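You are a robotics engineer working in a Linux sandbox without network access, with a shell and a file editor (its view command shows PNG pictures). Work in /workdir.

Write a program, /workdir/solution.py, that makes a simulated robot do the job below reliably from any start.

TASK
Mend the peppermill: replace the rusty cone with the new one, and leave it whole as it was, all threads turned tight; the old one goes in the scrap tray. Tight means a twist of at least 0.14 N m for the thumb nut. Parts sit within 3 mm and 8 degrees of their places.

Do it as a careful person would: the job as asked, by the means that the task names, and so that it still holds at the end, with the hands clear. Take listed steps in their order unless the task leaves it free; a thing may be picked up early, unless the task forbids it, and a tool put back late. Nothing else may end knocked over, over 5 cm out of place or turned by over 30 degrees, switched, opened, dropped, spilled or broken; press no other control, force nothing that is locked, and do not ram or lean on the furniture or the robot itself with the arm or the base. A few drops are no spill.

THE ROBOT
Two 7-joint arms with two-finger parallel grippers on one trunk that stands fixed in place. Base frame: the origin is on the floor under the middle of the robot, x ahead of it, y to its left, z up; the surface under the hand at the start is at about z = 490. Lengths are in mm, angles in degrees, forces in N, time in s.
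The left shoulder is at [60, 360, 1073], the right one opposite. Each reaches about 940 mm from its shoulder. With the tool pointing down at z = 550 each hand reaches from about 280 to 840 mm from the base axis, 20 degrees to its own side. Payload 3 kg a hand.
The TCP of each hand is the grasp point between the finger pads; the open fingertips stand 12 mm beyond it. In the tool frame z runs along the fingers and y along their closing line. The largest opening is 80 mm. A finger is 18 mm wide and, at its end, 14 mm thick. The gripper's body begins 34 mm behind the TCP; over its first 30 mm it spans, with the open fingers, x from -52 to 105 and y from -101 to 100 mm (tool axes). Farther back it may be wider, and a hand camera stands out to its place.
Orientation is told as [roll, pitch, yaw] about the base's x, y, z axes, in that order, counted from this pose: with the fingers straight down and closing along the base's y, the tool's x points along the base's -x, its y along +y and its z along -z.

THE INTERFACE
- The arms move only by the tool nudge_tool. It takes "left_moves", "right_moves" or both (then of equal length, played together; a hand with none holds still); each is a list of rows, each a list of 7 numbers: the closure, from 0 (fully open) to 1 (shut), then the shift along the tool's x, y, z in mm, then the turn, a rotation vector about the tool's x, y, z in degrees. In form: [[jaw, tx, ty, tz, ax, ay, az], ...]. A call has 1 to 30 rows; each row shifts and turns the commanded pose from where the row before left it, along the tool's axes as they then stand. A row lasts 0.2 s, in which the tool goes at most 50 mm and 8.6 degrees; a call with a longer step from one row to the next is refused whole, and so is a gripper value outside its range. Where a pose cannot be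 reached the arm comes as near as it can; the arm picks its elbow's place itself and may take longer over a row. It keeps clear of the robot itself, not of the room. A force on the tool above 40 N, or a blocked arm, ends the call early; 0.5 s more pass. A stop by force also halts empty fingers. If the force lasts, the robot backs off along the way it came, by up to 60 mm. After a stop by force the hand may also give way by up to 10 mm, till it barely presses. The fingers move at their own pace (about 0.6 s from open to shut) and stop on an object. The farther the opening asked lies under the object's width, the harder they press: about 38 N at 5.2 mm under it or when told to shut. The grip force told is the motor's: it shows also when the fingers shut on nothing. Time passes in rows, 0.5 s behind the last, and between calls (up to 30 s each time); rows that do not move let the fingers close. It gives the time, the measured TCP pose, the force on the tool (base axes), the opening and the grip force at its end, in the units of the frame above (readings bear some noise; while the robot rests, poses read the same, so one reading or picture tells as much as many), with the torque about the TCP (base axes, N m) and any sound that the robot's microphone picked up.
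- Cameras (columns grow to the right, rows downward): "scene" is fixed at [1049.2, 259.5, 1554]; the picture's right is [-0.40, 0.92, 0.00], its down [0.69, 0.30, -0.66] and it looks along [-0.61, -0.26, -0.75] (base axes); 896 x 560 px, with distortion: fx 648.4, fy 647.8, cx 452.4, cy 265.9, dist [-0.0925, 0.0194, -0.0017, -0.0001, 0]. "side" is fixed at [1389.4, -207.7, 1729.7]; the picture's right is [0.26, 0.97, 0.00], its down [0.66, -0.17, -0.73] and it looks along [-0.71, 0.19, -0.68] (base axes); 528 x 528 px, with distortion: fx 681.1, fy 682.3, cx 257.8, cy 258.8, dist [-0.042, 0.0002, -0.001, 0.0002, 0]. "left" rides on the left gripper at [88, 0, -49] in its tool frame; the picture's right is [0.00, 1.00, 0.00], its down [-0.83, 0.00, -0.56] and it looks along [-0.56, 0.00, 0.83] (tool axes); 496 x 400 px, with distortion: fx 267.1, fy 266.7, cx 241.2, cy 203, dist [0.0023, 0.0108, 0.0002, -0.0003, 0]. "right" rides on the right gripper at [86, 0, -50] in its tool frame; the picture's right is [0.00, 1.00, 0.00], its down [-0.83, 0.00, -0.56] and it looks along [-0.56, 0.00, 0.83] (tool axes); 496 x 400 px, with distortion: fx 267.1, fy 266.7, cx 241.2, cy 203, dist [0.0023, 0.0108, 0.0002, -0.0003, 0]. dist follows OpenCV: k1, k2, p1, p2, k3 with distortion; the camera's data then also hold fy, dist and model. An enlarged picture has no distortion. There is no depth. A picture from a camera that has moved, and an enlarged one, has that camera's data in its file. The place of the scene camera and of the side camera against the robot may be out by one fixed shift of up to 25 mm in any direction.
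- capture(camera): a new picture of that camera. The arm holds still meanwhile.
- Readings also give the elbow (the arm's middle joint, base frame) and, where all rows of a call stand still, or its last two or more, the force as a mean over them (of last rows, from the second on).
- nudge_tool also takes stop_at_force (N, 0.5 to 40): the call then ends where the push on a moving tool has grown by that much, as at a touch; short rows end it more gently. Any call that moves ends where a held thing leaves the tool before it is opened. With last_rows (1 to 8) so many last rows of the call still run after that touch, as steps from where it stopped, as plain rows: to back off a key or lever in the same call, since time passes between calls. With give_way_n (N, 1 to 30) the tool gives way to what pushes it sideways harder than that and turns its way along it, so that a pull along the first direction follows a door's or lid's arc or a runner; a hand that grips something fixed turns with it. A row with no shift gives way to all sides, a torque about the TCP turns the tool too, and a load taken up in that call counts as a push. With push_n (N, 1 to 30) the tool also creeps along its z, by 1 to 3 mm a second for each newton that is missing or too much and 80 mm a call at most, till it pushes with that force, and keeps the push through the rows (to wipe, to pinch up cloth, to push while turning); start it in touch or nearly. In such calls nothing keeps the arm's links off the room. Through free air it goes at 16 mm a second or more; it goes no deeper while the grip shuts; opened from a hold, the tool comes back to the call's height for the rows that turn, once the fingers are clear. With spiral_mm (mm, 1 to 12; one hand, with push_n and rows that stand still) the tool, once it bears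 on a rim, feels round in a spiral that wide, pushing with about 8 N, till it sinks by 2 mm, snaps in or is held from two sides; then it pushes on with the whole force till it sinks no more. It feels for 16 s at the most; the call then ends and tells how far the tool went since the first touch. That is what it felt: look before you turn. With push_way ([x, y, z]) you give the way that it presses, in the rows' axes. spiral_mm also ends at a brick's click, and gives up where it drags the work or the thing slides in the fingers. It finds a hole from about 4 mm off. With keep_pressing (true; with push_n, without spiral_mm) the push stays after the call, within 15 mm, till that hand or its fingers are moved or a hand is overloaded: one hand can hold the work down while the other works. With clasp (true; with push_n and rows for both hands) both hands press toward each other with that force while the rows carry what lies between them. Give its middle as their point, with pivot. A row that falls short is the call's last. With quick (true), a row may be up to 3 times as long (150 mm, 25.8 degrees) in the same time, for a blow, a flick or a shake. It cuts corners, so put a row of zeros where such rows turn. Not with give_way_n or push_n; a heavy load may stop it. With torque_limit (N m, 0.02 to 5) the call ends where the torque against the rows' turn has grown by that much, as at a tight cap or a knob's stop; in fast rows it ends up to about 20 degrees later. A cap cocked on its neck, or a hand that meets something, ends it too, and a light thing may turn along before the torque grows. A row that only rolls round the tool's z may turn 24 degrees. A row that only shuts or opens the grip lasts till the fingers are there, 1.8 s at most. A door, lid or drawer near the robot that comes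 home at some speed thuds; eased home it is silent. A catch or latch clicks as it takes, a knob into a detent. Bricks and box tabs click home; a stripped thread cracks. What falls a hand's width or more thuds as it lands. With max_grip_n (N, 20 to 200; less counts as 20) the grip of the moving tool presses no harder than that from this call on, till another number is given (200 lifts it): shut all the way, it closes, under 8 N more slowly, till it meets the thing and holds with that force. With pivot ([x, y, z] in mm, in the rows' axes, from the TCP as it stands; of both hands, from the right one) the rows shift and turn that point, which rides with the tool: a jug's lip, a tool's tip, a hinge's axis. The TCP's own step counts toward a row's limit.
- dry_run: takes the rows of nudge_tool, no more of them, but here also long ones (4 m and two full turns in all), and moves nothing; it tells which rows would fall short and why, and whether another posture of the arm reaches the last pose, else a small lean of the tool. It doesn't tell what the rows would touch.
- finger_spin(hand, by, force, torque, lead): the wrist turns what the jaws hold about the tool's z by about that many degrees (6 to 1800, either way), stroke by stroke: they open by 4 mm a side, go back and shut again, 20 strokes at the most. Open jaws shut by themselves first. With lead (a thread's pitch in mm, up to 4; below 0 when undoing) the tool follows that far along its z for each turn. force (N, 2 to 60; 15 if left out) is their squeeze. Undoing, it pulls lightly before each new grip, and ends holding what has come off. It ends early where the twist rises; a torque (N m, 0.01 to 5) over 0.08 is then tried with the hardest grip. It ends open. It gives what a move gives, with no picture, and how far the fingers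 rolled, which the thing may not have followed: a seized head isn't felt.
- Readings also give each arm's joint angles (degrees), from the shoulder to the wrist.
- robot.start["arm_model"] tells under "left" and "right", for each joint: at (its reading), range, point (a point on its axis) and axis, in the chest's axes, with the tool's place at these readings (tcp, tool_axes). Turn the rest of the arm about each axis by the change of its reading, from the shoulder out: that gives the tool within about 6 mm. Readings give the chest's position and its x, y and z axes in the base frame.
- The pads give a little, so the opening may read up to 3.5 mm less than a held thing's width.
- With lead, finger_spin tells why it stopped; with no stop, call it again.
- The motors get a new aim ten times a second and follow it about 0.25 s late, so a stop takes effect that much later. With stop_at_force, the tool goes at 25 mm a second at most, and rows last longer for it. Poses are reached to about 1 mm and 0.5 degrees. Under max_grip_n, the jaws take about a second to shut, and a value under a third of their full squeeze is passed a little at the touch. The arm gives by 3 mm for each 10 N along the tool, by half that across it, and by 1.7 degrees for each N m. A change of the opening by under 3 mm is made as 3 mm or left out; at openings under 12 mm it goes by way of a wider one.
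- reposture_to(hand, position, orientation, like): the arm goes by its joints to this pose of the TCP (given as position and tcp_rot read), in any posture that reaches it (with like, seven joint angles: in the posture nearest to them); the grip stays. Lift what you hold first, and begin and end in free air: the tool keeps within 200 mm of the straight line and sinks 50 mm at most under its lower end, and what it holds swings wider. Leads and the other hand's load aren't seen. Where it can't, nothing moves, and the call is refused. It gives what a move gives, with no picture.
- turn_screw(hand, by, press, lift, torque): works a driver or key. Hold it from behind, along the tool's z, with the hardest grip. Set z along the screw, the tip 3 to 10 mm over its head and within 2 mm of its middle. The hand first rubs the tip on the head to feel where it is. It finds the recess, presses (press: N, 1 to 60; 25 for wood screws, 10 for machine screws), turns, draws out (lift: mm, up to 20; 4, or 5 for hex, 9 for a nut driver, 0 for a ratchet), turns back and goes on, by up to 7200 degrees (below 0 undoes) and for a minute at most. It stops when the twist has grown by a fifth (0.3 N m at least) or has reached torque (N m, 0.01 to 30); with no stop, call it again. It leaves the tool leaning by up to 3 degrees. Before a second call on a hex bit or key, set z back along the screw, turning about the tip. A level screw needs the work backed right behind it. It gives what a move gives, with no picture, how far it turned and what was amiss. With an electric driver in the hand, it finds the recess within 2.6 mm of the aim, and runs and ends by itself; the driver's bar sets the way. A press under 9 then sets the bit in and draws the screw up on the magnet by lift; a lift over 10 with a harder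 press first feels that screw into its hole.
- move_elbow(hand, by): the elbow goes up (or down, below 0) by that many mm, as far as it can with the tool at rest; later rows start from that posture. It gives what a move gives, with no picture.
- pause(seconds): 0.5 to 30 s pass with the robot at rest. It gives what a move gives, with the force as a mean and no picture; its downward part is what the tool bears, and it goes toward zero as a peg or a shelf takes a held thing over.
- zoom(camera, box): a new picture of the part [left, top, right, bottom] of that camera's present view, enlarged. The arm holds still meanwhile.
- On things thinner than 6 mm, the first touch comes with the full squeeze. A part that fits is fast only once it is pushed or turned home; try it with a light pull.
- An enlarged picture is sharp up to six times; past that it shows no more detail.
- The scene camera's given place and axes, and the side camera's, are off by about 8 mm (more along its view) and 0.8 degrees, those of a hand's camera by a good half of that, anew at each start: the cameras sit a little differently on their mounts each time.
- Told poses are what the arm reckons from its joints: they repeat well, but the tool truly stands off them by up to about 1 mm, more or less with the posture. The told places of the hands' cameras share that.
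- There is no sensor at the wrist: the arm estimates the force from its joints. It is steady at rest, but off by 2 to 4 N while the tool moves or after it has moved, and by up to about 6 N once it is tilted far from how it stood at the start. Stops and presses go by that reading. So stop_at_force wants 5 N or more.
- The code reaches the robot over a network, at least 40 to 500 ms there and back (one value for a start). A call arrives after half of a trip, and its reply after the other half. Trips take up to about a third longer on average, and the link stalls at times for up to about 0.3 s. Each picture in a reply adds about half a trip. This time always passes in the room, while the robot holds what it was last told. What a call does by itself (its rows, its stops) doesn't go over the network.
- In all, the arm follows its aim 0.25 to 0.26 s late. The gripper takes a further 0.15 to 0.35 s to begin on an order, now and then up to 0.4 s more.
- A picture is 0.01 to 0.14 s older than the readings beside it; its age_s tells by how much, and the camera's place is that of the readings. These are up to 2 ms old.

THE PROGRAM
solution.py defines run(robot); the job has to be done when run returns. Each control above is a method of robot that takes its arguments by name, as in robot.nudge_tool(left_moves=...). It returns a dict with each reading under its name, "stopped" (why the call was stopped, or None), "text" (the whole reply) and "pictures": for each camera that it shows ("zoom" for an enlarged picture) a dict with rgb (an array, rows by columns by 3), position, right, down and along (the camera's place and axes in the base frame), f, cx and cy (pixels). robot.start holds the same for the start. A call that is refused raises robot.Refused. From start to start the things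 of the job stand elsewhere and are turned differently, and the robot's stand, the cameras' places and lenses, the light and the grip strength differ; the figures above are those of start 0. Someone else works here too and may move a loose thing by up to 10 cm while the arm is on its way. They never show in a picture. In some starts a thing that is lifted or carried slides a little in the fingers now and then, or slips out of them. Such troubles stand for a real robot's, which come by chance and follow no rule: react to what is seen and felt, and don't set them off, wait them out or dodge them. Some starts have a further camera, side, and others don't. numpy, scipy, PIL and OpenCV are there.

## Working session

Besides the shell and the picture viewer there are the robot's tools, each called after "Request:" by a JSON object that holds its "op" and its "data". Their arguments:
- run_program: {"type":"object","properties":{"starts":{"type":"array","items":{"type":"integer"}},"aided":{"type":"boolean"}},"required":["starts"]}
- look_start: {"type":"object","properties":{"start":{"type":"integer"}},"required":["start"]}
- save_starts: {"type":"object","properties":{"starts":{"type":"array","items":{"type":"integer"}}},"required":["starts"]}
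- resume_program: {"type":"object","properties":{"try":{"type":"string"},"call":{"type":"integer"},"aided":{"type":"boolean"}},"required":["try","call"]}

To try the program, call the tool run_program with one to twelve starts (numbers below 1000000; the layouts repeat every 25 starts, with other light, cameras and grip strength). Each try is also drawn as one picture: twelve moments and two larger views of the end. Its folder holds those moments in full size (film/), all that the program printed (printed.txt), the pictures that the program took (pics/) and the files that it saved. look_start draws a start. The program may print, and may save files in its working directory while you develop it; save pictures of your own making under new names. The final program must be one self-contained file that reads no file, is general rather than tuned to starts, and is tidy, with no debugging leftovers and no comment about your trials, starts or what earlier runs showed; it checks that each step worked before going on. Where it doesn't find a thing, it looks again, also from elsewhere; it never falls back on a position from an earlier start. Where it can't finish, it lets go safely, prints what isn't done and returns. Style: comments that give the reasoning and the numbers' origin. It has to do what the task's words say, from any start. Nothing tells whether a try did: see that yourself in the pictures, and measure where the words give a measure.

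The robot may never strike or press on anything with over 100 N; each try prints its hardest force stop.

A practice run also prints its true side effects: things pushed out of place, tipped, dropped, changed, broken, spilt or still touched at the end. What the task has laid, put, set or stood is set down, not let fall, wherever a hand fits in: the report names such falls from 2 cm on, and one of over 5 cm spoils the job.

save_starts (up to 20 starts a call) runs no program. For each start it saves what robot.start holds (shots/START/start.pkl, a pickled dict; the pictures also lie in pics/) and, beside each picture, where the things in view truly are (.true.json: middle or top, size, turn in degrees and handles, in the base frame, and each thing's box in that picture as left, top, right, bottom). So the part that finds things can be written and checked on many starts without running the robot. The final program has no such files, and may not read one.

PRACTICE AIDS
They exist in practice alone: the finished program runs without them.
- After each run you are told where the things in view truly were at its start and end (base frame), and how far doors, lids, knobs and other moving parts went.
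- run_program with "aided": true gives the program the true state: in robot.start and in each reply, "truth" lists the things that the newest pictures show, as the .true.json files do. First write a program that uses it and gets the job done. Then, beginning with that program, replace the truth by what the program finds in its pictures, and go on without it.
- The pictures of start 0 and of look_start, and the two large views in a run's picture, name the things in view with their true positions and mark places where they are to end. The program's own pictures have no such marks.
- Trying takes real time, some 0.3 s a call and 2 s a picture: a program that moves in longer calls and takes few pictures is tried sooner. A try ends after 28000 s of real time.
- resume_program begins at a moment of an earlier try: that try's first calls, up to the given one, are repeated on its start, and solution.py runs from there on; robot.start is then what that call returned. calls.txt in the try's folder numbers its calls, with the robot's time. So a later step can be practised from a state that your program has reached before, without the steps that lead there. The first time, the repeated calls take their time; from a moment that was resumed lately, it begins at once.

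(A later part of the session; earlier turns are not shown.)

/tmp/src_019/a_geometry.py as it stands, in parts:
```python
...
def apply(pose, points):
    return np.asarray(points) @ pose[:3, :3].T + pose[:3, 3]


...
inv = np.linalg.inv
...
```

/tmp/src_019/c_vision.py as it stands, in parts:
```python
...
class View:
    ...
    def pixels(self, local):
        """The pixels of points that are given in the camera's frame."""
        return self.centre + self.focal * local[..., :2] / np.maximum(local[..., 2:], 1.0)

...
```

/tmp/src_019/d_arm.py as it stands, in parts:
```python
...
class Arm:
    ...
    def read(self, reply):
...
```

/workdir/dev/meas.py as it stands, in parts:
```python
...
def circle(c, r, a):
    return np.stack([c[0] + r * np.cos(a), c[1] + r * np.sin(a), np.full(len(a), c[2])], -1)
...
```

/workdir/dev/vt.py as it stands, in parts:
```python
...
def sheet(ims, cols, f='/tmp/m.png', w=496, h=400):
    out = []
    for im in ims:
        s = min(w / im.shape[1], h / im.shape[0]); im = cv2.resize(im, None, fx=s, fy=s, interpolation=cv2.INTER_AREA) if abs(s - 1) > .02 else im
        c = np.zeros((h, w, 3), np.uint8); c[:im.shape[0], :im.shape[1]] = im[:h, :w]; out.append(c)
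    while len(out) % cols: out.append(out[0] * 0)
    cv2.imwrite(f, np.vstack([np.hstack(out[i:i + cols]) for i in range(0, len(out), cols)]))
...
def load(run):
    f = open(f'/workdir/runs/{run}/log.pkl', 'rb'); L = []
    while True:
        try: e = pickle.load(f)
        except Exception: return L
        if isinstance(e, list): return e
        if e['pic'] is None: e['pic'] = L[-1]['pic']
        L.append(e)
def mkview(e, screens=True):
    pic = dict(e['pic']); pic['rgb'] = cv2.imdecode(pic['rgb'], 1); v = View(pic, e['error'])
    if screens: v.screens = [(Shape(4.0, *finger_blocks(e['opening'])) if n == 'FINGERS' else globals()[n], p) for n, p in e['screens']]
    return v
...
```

Request:
{"op": "run_program", "data": {"starts": [0,1,2,3,5,6,7,8,9,11,12,13], "aided": true}}

```text
start 0: the program ran to its end; ended at 347 s after 166 calls; force stops 0; side effects: none; picture: runs/021_start0/film.png
truly, at the start (base frame, mm): peppermill middle [718.0, 46.0, 866.0], turned -69.0 degrees; new cone middle [739.0, 168.0, 806.0], turned -175.0 degrees; mill bridge middle [722.0, 48.0, 908.0], turned -69.0 degrees; setting wheel middle [722.0, 48.0, 921.0], turned -69.0 degrees; mill crank middle [736.0, 10.0, 946.0], turned -69.0 degrees; thumb nut middle [722.0, 48.0, 951.0], turned -69.0 degrees; rusty cone middle [722.0, 48.0, 894.0], turned -69.0 degrees; scrap tray top [683.0, -125.0, 788.0], turned -89.0 degrees; scrap tray middle [683.0, -125.0, 795.0], turned -89.0 degrees
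truly, at the end (base frame, mm): peppermill middle [719.0, 48.0, 866.0], turned -69.0 degrees; new cone middle [739.0, 168.0, 806.0], turned -175.0 degrees; mill bridge middle [723.0, 49.0, 908.0], turned -69.0 degrees; setting wheel middle [723.0, 49.0, 921.0], turned -52.0 degrees; mill crank middle [608.0, 27.0, 789.0], turned -62.0 degrees; thumb nut middle [651.0, 76.0, 885.0], turned -85.0 degrees; rusty cone middle [723.0, 49.0, 894.0], turned -69.0 degrees; scrap tray top [683.0, -125.0, 788.0], turned -89.0 degrees; green work board middle [754.0, 35.0, 777.0], turned -89.0 degrees; scrap tray middle [683.0, -125.0, 795.0], turned -89.0 degrees

start 1: the program ran to its end; ended at 390 s after 207 calls; force stops 0; side effects: mill cone old was dropped, not set down; mill bridge was dropped, not set down; mill wheel was dropped, not set down; mill crank was dropped, not set down; picture: runs/021_start1/film.png
truly, at the start (base frame, mm): peppermill middle [759.0, 104.0, 866.0], turned -114.0 degrees; new cone middle [765.0, 272.0, 806.0], turned -56.0 degrees; mill bridge middle [763.0, 102.0, 908.0], turned -114.0 degrees; setting wheel middle [763.0, 102.0, 921.0], turned -114.0 degrees; mill crank middle [747.0, 65.0, 946.0], turned -114.0 degrees; thumb nut middle [763.0, 102.0, 951.0], turned -114.0 degrees; rusty cone middle [763.0, 102.0, 894.0], turned -114.0 degrees; scrap tray top [729.0, -72.0, 788.0], turned -90.0 degrees
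truly, at the end (base frame, mm): peppermill middle [760.0, 104.0, 866.0], turned -114.0 degrees; new cone middle [766.0, 272.0, 806.0], turned -56.0 degrees; mill bridge middle [617.0, 129.0, 776.0], turned -113.0 degrees; setting wheel middle [633.0, 90.0, 775.0], turned -161.0 degrees; mill crank middle [592.0, 7.0, 783.0], turned 41.0 degrees; thumb nut middle [599.0, 154.0, 781.0], turned 90.0 degrees; rusty cone middle [513.0, 64.0, 782.0], turned 14.0 degrees; scrap tray top [729.0, -72.0, 788.0], turned -90.0 degrees; green work board middle [803.0, 87.0, 777.0], turned -90.0 degrees; scrap tray middle [729.0, -72.0, 795.0], turned -90.0 degrees

start 2: the program ran to its end; ended at 390 s after 198 calls; force stops 0; side effects: mill nut was dropped, not set down; mill wheel was dropped, not set down; mill crank was dropped, not set down; picture: runs/021_start2/film.png
truly, at the start (base frame, mm): peppermill middle [767.0, 52.0, 866.0], turned -72.0 degrees; new cone middle [707.0, 185.0, 806.0], turned -11.0 degrees; mill bridge middle [771.0, 54.0, 908.0], turned -72.0 degrees; setting wheel middle [771.0, 54.0, 921.0], turned -72.0 degrees; mill crank middle [784.0, 16.0, 946.0], turned -72.0 degrees; thumb nut middle [771.0, 54.0, 951.0], turned -72.0 degrees; rusty cone middle [771.0, 54.0, 894.0], turned -72.0 degrees; scrap tray top [701.0, -99.0, 788.0], turned -83.0 degrees; scrap tray middle [701.0, -99.0, 795.0], turned -83.0 degrees
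truly, at the end (base frame, mm): peppermill middle [768.0, 53.0, 866.0], turned -72.0 degrees; new cone middle [708.0, 185.0, 806.0], turned -11.0 degrees; mill bridge middle [737.0, 59.0, 908.0], turned -72.0 degrees; setting wheel middle [591.0, 78.0, 783.0], turned -106.0 degrees; mill crank middle [682.0, 5.0, 797.0], turned -120.0 degrees; thumb nut middle [672.0, 55.0, 795.0], turned 100.0 degrees; rusty cone middle [773.0, 55.0, 894.0], turned -71.0 degrees; scrap tray top [701.0, -99.0, 788.0], turned -83.0 degrees; green work board middle [757.0, 66.0, 777.0], turned -83.0 degrees; scrap tray middle [701.0, -99.0, 795.0], turned -83.0 degrees

start 3: the program ran to its end; ended at 190 s after 87 calls; force stops 0; side effects: none; picture: runs/021_start3/film.png
truly, at the start (base frame, mm): peppermill middle [763.0, 182.0, 866.0], turned -95.0 degrees; new cone middle [743.0, 315.0, 806.0], turned 7.0 degrees; mill bridge middle [767.0, 181.0, 908.0], turned -95.0 degrees; setting wheel middle [767.0, 181.0, 921.0], turned -95.0 degrees; mill crank middle [763.0, 141.0, 946.0], turned -95.0 degrees; thumb nut middle [767.0, 181.0, 951.0], turned -95.0 degrees; rusty cone middle [767.0, 181.0, 894.0], turned -95.0 degrees; scrap tray top [685.0, -24.0, 788.0], turned -89.0 degrees; scrap tray middle [685.0, -24.0, 795.0], turned -89.0 degrees
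truly, at the end (base frame, mm): peppermill middle [763.0, 182.0, 866.0], turned -95.0 degrees; new cone middle [743.0, 315.0, 806.0], turned 7.0 degrees; mill bridge middle [768.0, 181.0, 908.0], turned -95.0 degrees; setting wheel middle [768.0, 182.0, 921.0], turned -95.0 degrees; mill crank middle [764.0, 141.0, 944.0], turned -95.0 degrees; thumb nut middle [646.0, 199.0, 795.0], turned 49.0 degrees; rusty cone middle [768.0, 182.0, 894.0], turned -95.0 degrees; scrap tray top [685.0, -24.0, 788.0], turned -89.0 degrees; green work board middle [756.0, 136.0, 777.0], turned -89.0 degrees; scrap tray middle [685.0, -24.0, 795.0], turned -89.0 degrees

start 5: the program ran to its end; ended at 380 s after 225 calls; force stops 0; side effects: mill cone old was dropped, not set down; mill crank was dropped, not set down; mill bridge was dropped, not set down; mill wheel was dropped, not set down; mill nut was dropped, not set down; picture: runs/021_start5/film.png
truly, at the start (base frame, mm): peppermill middle [805.0, 150.0, 866.0], turned -110.0 degrees; new cone middle [724.0, 280.0, 806.0], turned -92.0 degrees; mill bridge middle [810.0, 149.0, 908.0], turned -110.0 degrees; setting wheel middle [810.0, 149.0, 921.0], turned -110.0 degrees; mill crank middle [796.0, 111.0, 946.0], turned -110.0 degrees; thumb nut middle [810.0, 149.0, 951.0], turned -110.0 degrees; rusty cone middle [810.0, 149.0, 894.0], turned -110.0 degrees; scrap tray top [677.0, -27.0, 788.0], turned -92.0 degrees; scrap tray middle [677.0, -27.0, 795.0], turned -92.0 degrees
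truly, at the end (base frame, mm): peppermill middle [805.0, 150.0, 866.0], turned -110.0 degrees; new cone middle [724.0, 280.0, 806.0], turned -92.0 degrees; mill bridge middle [661.0, 163.0, 797.0], turned -98.0 degrees; setting wheel middle [674.0, 210.0, 789.0], turned -110.0 degrees; mill crank middle [713.0, -3.0, 795.0], turned 67.0 degrees; thumb nut middle [701.0, 162.0, 795.0], turned 170.0 degrees; rusty cone middle [700.0, 159.0, 814.0], turned -100.0 degrees; scrap tray top [677.0, -28.0, 788.0], turned -92.0 degrees; green work board middle [758.0, 128.0, 777.0], turned -92.0 degrees; scrap tray middle [677.0, -28.0, 795.0], turned -92.0 degrees

start 6: the program ran to its end; ended at 313 s after 163 calls; force stops 0; side effects: none; picture: runs/021_start6/film.png
truly, at the start (base frame, mm): peppermill middle [762.0, 12.0, 866.0], turned -74.0 degrees; new cone middle [799.0, 134.0, 806.0], turned -72.0 degrees; mill bridge middle [766.0, 14.0, 908.0], turned -74.0 degrees; setting wheel middle [766.0, 14.0, 921.0], turned -73.0 degrees; mill crank middle [778.0, -25.0, 945.0], turned -73.0 degrees; thumb nut middle [766.0, 14.0, 951.0], turned -74.0 degrees; rusty cone middle [766.0, 14.0, 894.0], turned -74.0 degrees; scrap tray top [742.0, -129.0, 788.0], turned -84.0 degrees
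truly, at the end (base frame, mm): peppermill middle [761.0, 12.0, 866.0], turned -73.0 degrees; new cone middle [799.0, 134.0, 806.0], turned -72.0 degrees; mill bridge middle [766.0, 14.0, 908.0], turned -73.0 degrees; setting wheel middle [738.0, 11.0, 896.0], turned -83.0 degrees; mill crank middle [726.0, -153.0, 808.0], turned 116.0 degrees; thumb nut middle [595.0, 57.0, 781.0], turned -78.0 degrees; rusty cone middle [766.0, 14.0, 894.0], turned -73.0 degrees; scrap tray top [742.0, -129.0, 788.0], turned -84.0 degrees; green work board middle [800.0, 36.0, 777.0], turned -84.0 degrees; scrap tray middle [742.0, -129.0, 795.0], turned -84.0 degrees

start 7: the program ran to its end; ended at 313 s after 163 calls; force stops 0; side effects: none; picture: runs/021_start7/film.png
truly, at the start (base frame, mm): peppermill middle [725.0, 119.0, 866.0], turned -63.0 degrees; new cone middle [708.0, 250.0, 806.0], turned -168.0 degrees; mill bridge middle [729.0, 121.0, 908.0], turned -63.0 degrees; setting wheel middle [729.0, 121.0, 921.0], turned -63.0 degrees; mill crank middle [747.0, 86.0, 946.0], turned -63.0 degrees; thumb nut middle [729.0, 121.0, 951.0], turned -63.0 degrees; rusty cone middle [729.0, 122.0, 894.0], turned -63.0 degrees; scrap tray top [638.0, -58.0, 788.0], turned -88.0 degrees; scrap tray middle [638.0, -58.0, 795.0], turned -88.0 degrees; green work board middle [707.0, 103.0, 777.0], turned -88.0 degrees
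truly, at the end (base frame, mm): peppermill middle [725.0, 119.0, 866.0], turned -63.0 degrees; new cone middle [708.0, 250.0, 806.0], turned -168.0 degrees; mill bridge middle [697.0, 113.0, 908.0], turned -63.0 degrees; setting wheel middle [592.0, 157.0, 789.0], turned -70.0 degrees; mill crank middle [471.0, 216.0, 789.0], turned -153.0 degrees; thumb nut middle [506.0, 155.0, 781.0], turned -35.0 degrees; rusty cone middle [729.0, 121.0, 894.0], turned -63.0 degrees; scrap tray top [639.0, -58.0, 788.0], turned -88.0 degrees; green work board middle [707.0, 103.0, 777.0], turned -88.0 degrees; scrap tray middle [639.0, -58.0, 795.0], turned -88.0 degrees

start 8: the program ran to its end; ended at 338 s after 193 calls; force stops 0; side effects: mill nut was dropped, not set down; mill wheel was dropped, not set down; mill crank was dropped, not set down; picture: runs/021_start8/film.png
truly, at the start (base frame, mm): peppermill middle [768.0, 14.0, 866.0], turned -118.0 degrees; new cone middle [789.0, 163.0, 806.0], turned -138.0 degrees; mill bridge middle [771.0, 12.0, 908.0], turned -118.0 degrees; setting wheel middle [771.0, 12.0, 921.0], turned -118.0 degrees; mill crank middle [752.0, -24.0, 946.0], turned -118.0 degrees; thumb nut middle [771.0, 11.0, 951.0], turned -118.0 degrees; rusty cone middle [772.0, 12.0, 894.0], turned -118.0 degrees; scrap tray top [731.0, -153.0, 788.0], turned -87.0 degrees; scrap tray middle [731.0, -153.0, 795.0], turned -87.0 degrees
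truly, at the end (base frame, mm): peppermill middle [765.0, 14.0, 866.0], turned -118.0 degrees; new cone middle [789.0, 163.0, 806.0], turned -138.0 degrees; mill bridge middle [769.0, 12.0, 908.0], turned -117.0 degrees; setting wheel middle [634.0, 45.0, 783.0], turned -108.0 degrees; mill crank middle [586.0, -69.0, 783.0], turned 14.0 degrees; thumb nut middle [659.0, 26.0, 795.0], turned 148.0 degrees; rusty cone middle [769.0, 12.0, 894.0], turned -117.0 degrees; scrap tray top [731.0, -153.0, 788.0], turned -87.0 degrees; green work board middle [799.0, 8.0, 777.0], turned -87.0 degrees; scrap tray middle [731.0, -153.0, 795.0], turned -87.0 degrees

start 9: the program ran to its end; ended at 335 s after 182 calls; force stops 0; side effects: mill cone old was dropped, not set down; picture: runs/021_start9/film.png
truly, at the start (base frame, mm): peppermill middle [781.0, 122.0, 866.0], turned -118.0 degrees; new cone middle [733.0, 256.0, 806.0], turned 140.0 degrees; mill bridge middle [785.0, 120.0, 908.0], turned -118.0 degrees; setting wheel middle [785.0, 120.0, 921.0], turned -118.0 degrees; mill crank middle [767.0, 84.0, 946.0], turned -118.0 degrees; thumb nut middle [785.0, 120.0, 951.0], turned -118.0 degrees; rusty cone middle [785.0, 120.0, 894.0], turned -118.0 degrees; scrap tray top [696.0, -58.0, 788.0], turned -86.0 degrees; scrap tray middle [696.0, -58.0, 795.0], turned -86.0 degrees
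truly, at the end (base frame, mm): peppermill middle [782.0, 122.0, 866.0], turned -118.0 degrees; new cone middle [768.0, 265.0, 806.0], turned 100.0 degrees; mill bridge middle [671.0, 226.0, 790.0], turned -136.0 degrees; setting wheel middle [546.0, 40.0, 775.0], turned -118.0 degrees; mill crank middle [511.0, 180.0, 789.0], turned -116.0 degrees; thumb nut middle [561.0, 119.0, 781.0], turned -88.0 degrees; rusty cone middle [759.0, 134.0, 903.0], turned -119.0 degrees; scrap tray top [696.0, -58.0, 788.0], turned -86.0 degrees; green work board middle [760.0, 105.0, 777.0], turned -86.0 degrees; scrap tray middle [696.0, -58.0, 795.0], turned -86.0 degrees

start 11: the program ran to its end; ended at 401 s after 243 calls; force stops 0; side effects: mill crank was dropped, not set down; mill nut was dropped, not set down; mill wheel was dropped, not set down; picture: runs/021_start11/film.png
truly, at the start (base frame, mm): peppermill middle [750.0, 95.0, 866.0], turned -102.0 degrees; new cone middle [668.0, 279.0, 806.0], turned 152.0 degrees; mill bridge middle [754.0, 94.0, 908.0], turned -102.0 degrees; setting wheel middle [754.0, 94.0, 921.0], turned -102.0 degrees; mill crank middle [746.0, 55.0, 946.0], turned -102.0 degrees; thumb nut middle [754.0, 94.0, 951.0], turned -102.0 degrees; rusty cone middle [754.0, 94.0, 894.0], turned -102.0 degrees; scrap tray top [633.0, -89.0, 788.0], turned -90.0 degrees; scrap tray middle [633.0, -89.0, 795.0], turned -90.0 degrees
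truly, at the end (base frame, mm): peppermill middle [747.0, 96.0, 866.0], turned -101.0 degrees; new cone middle [668.0, 279.0, 806.0], turned 152.0 degrees; mill bridge middle [726.0, 103.0, 905.0], turned -95.0 degrees; setting wheel middle [675.0, 117.0, 801.0], turned -120.0 degrees; mill crank middle [559.0, 86.0, 790.0], turned -123.0 degrees; thumb nut middle [652.0, 104.0, 795.0], turned -179.0 degrees; rusty cone middle [752.0, 95.0, 894.0], turned -102.0 degrees; scrap tray top [633.0, -89.0, 788.0], turned -90.0 degrees; green work board middle [709.0, 69.0, 777.0], turned -90.0 degrees; scrap tray middle [633.0, -89.0, 795.0], turned -90.0 degrees

start 12: the program ran to its end; ended at 255 s after 143 calls; force stops 0; side effects: none; picture: runs/021_start12/film.png
truly, at the start (base frame, mm): peppermill middle [736.0, 92.0, 866.0], turned -109.0 degrees; new cone middle [708.0, 248.0, 806.0], turned 1.0 degrees; mill bridge middle [741.0, 91.0, 908.0], turned -109.0 degrees; setting wheel middle [741.0, 91.0, 921.0], turned -109.0 degrees; mill crank middle [727.0, 53.0, 946.0], turned -109.0 degrees; thumb nut middle [741.0, 91.0, 951.0], turned -109.0 degrees; rusty cone middle [741.0, 91.0, 894.0], turned -109.0 degrees; scrap tray top [623.0, -66.0, 788.0], turned -93.0 degrees; scrap tray middle [623.0, -66.0, 795.0], turned -93.0 degrees
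truly, at the end (base frame, mm): peppermill middle [734.0, 92.0, 866.0], turned -109.0 degrees; new cone middle [708.0, 248.0, 806.0], turned 1.0 degrees; mill bridge middle [738.0, 90.0, 908.0], turned -109.0 degrees; setting wheel middle [739.0, 91.0, 921.0], turned -109.0 degrees; mill crank middle [725.0, 51.0, 951.0], turned -109.0 degrees; thumb nut middle [625.0, 107.0, 795.0], turned 171.0 degrees; rusty cone middle [739.0, 90.0, 894.0], turned -109.0 degrees; scrap tray top [623.0, -66.0, 788.0], turned -93.0 degrees; green work board middle [705.0, 89.0, 777.0], turned -93.0 degrees; scrap tray middle [623.0, -66.0, 795.0], turned -93.0 degrees

start 13: the program ran to its end; ended at 254 s after 148 calls; force stops 0; side effects: none; picture: runs/021_start13/film.png
truly, at the start (base frame, mm): peppermill middle [700.0, -31.0, 866.0], turned -99.0 degrees; new cone middle [729.0, 149.0, 806.0], turned -131.0 degrees; mill bridge middle [704.0, -32.0, 908.0], turned -99.0 degrees; setting wheel middle [704.0, -32.0, 921.0], turned -99.0 degrees; mill crank middle [698.0, -72.0, 945.0], turned -99.0 degrees; thumb nut middle [704.0, -32.0, 951.0], turned -99.0 degrees; rusty cone middle [704.0, -32.0, 894.0], turned -99.0 degrees; scrap tray top [692.0, -188.0, 788.0], turned -86.0 degrees; scrap tray middle [692.0, -188.0, 795.0], turned -86.0 degrees
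truly, at the end (base frame, mm): peppermill middle [697.0, -32.0, 866.0], turned -99.0 degrees; new cone middle [729.0, 149.0, 806.0], turned -131.0 degrees; mill bridge middle [702.0, -33.0, 908.0], turned -99.0 degrees; setting wheel middle [675.0, -37.0, 896.0], turned -102.0 degrees; mill crank middle [572.0, -65.0, 783.0], turned -82.0 degrees; thumb nut middle [544.0, 15.0, 781.0], turned 110.0 degrees; rusty cone middle [702.0, -33.0, 894.0], turned -99.0 degrees; scrap tray top [692.0, -188.0, 788.0], turned -86.0 degrees; green work board middle [755.0, -25.0, 777.0], turned -86.0 degrees; scrap tray middle [692.0, -188.0, 795.0], turned -86.0 degrees
```

```bash
cd /workdir; cat >> dev/vt.py <<'E'
def drops(pattern):
    out = []
    for d in sorted(glob.glob(f'/workdir/runs/{pattern}')):
        f = open(d + '/drops.pkl', 'rb')
        while True:
            try: e = pickle.load(f)
            except Exception: break
            e['run'] = d.split('/')[-1]; out.append(e)
    return out
E
cat > /tmp/a.py <<'E'
exec(open('/workdir/dev/vt.py').read())
D=drops('021_*'); D=[(i,e) for i,e in enumerate(D)]
for i,e in sorted(D,key=lambda x:x[1]['part']):
    t=e['truth']
    if not t: print(i,e['run'],e['part'],'unseen'); continue
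    l=apply(inv(e['mill']),t['centre']); print(i,e['run'][9:],e['part'][:7],l.round(0),'r%.0f'%np.hypot(*l[:2]),'wall%.0f'%(abs(l[:2]).max()-64),'tilt',t['tilt'],'z',np.array(t.get('foot_top_z',[0,0]))-784)
E
python3 /tmp/a.py; grep -h "END\|SKIP" runs/021_*/log.txt; grep -h "heard" runs/021_*/log.txt | wc -l
```

```text
5 1 bridge [-35. 145.  -4.] r150 wall81 tilt 23 z [-15.  10.]
10 11 bridge [  3.  27. 121.] r27 wall-37 tilt 176 z [110. 131.]
18 2 bridge [ 15.  33. 124.] r36 wall-31 tilt 0 z [118. 131.]
22 5 bridge [-37. 142.  12.] r147 wall78 tilt 7 z [ 0. 26.]
28 7 bridge [  7.  33. 124.] r34 wall-31 tilt 0 z [118. 131.]
32 8 bridge [ -0.  -0. 123.] r1 wall-64 tilt 0 z [118. 131.]
33 9 bridge [ 43. 151.   6.] r157 wall87 tilt 0 z [ 0. 13.]
1 0 crank [ 20. 115.   5.] r116 wall51 tilt 85 z [-15.  25.]
3 1 crank [-157.  118.   -2.] r197 wall93 tilt 78 z [-20.  18.]
8 11 crank [-45. 188.   5.] r193 wall124 tilt 81 z [-21.  32.]
12 12 crank [-42.   0. 167.] r42 wall-22 tilt 7 z [141. 194.]
13 13 crank [-51. 124.  -0.] r134 wall60 tilt 78 z [-20.  18.]
16 2 crank [-20. 102.  13.] r104 wall38 tilt 78 z [-6. 32.]
20 5 crank [-176.   37.   10.] r180 wall112 tilt 165 z [-23.  44.]
25 6 crank [-148.   86.   24.] r171 wall84 tilt 94 z [ 1. 47.]
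30 8 crank [-157.  124.   -2.] r200 wall93 tilt 78 z [-20.  18.]
6 1 rusty c [-138.  214.   -3.] r254 wall150 tilt 104 z [-23.  19.]
23 5 rusty c [-28. 105.  29.] r109 wall41 tilt 104 z [ 7. 53.]
34 9 rusty c [  1.  31. 119.] r31 wall-33 tilt 66 z [ 95. 143.]
2 0 setting [ -1.  -0. 137.] r1 wall-63 tilt 0 z [132. 142.]
4 1 setting [-64. 112.  -3.] r129 wall48 tilt 24 z [-17.  12.]
9 11 setting [ 8. 79. 17.] r80 wall15 tilt 86 z [-5. 40.]
14 13 setting [ -8.  26. 113.] r27 wall-38 tilt 33 z [ 95. 129.]
17 2 setting [ 78. 166.  -1.] r183 wall102 tilt 28 z [-16.  14.]
21 5 setting [ 10. 147.   4.] r148 wall83 tilt 180 z [ 0. 10.]
26 6 setting [  5.  27. 112.] r27 wall-37 tilt 146 z [ 98. 126.]
27 7 setting [ 95. 106.   5.] r142 wall42 tilt 0 z [ 0. 10.]
31 8 setting [-34. 134.  -2.] r139 wall70 tilt 29 z [-16.  14.]
0 0 thumb n [ 50.  57. 101.] r76 wall-7 tilt 90 z [ 86. 117.]
7 11 thumb n [ -9. 100.  11.] r100 wall36 tilt 0 z [ 0. 22.]
11 12 thumb n [-21. 113.  11.] r115 wall49 tilt 0 z [ 0. 22.]
15 2 thumb n [31. 96. 11.] r100 wall32 tilt 0 z [ 0. 22.]
19 5 thumb n [-25. 105.  10.] r108 wall41 tilt 0 z [ 0. 22.]
24 6 thumb n [ 90. 150.  -3.] r175 wall86 tilt 161 z [-19.  14.]
29 8 thumb n [-40. 105.  10.] r112 wall41 tilt 0 z [ 0. 22.]
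166|345 END rss 155 cpu 16 real 223
207|389 END rss 156 cpu 16 real 255
243|401 END rss 169 cpu 67 real 316
143|254 END rss 162 cpu 21 real 206
148|253 END rss 160 cpu 14 real 197
198|388 END rss 156 cpu 17 real 246
87|189 SKIP thumb nut the thumb nut slipped out of the fingers
87|189 END rss 164 cpu 11 real 146
225|380 END rss 158 cpu 18 real 261
163|311 END rss 156 cpu 14 real 218
163|312 END rss 156 cpu 15 real 224
193|338 END rss 152 cpu 16 real 239
182|334 END rss 171 cpu 23 real 251
19
```

```bash
cd /workdir; cat > /tmp/a.py <<'E'
exec(open('/workdir/dev/vt.py').read())
D=drops('021_*'); ims=[]
for i in (10,18,34,14,26,0,9,12,17,5,20,1):
    e=D[i]; P=[p for p in e['pics'] if p['margin'] not in (1000,100)]
    for p in P[:3]:
        im=cv2.imdecode(p['pic']['rgb'],1)[:,:,::-1].copy(); cv2.putText(im,str(i),(4,30),0,1,(255,0,255),2); ims.append(im)
    while len(ims)%3: ims.append(ims[0]*0)
sheet(ims,6,w=310,h=250)
E
python3 /tmp/a.py
```

```text
(no output)
```

View /tmp/m.png

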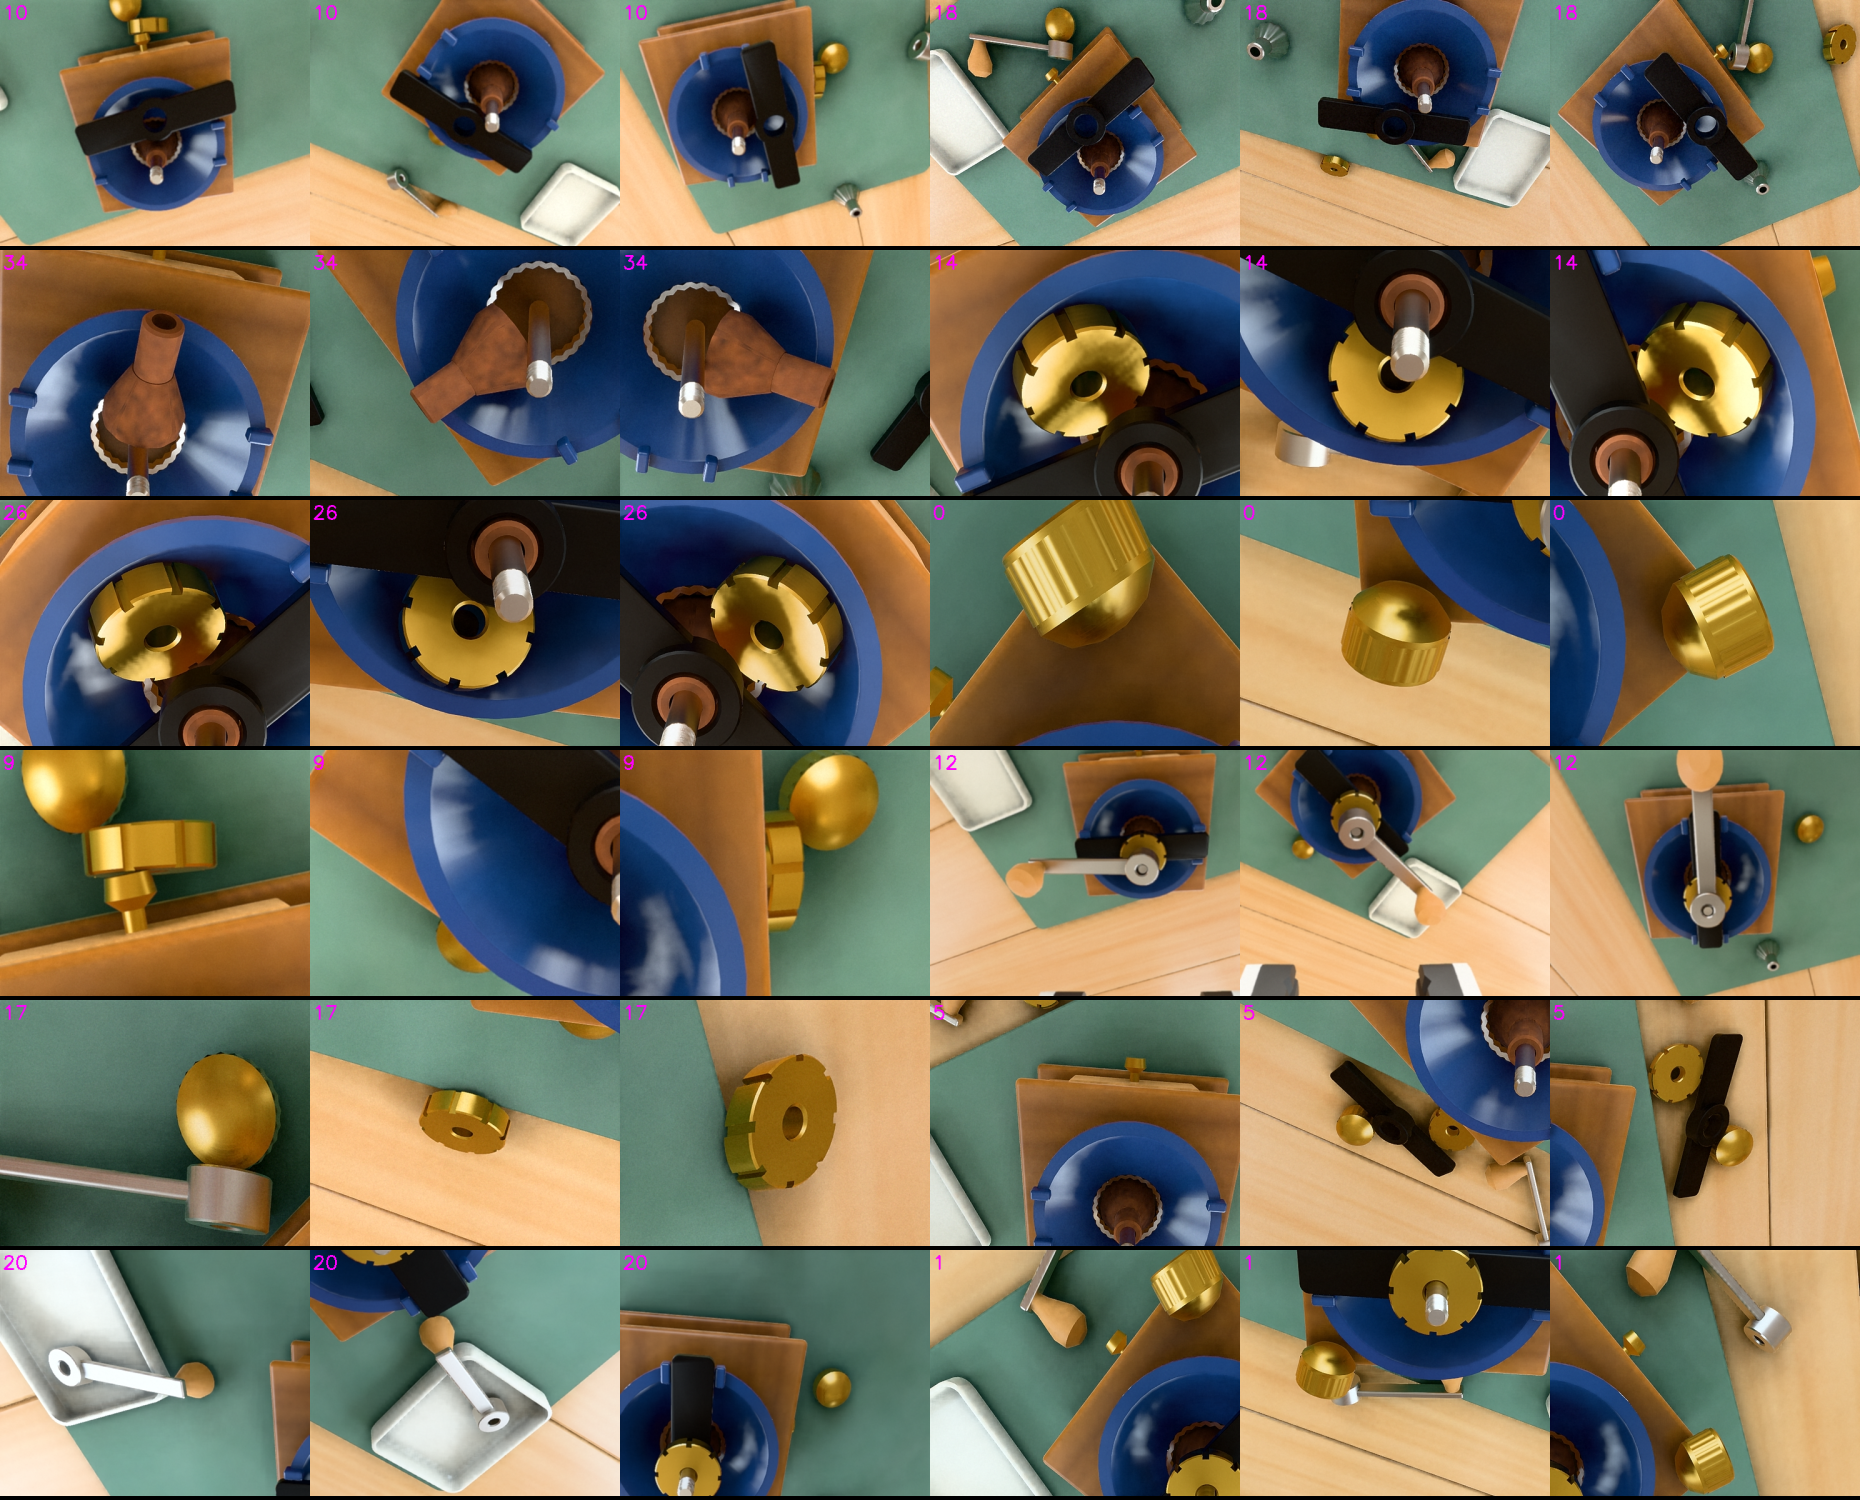

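```bash
cd /workdir; cat > /tmp/a.py <<'E'
exec(open('/workdir/dev/vt.py').read())
D=drops('021_*')
def dview(p):
    return mkview(p)
ims=[]
e=D[34]; P=[p for p in e['pics'] if p['margin']==100]
for p in P:
    v=mkview(p); im=v.rgb[:,:,::-1].copy(); k=3; im=cv2.resize(im,None,fx=k,fy=k,interpolation=cv2.INTER_CUBIC)
    a=np.linspace(0,6.283,60)
    for r,z,c in ((46,118,(0,255,255)),(19,92,(0,255,0)),(19,85,(0,0,255))):
        for u in v.pixels(apply(inv(v.pose)@e['mill'],np.c_[r*np.cos(a),r*np.sin(a),0*a+z])): cv2.circle(im,tuple(((u+.5)*k).round().astype(int).tolist()),2,c,-1)
    for q in [(x,y,z) for x in (-64,64) for y in (-64,64) for z in (0,85)]+[(0,s*74,z) for s in (1,-1) for z in (10,20,30,40)]:
        u=v.pixels(apply(inv(v.pose)@e['mill'],q)); cv2.circle(im,tuple(((u+.5)*k).round().astype(int).tolist()),4,(255,0,255),-1)
    ims.append(im)
sheet(ims,3,w=660,h=540)
E
python3 /tmp/a.py
```

```text
(no output)
```

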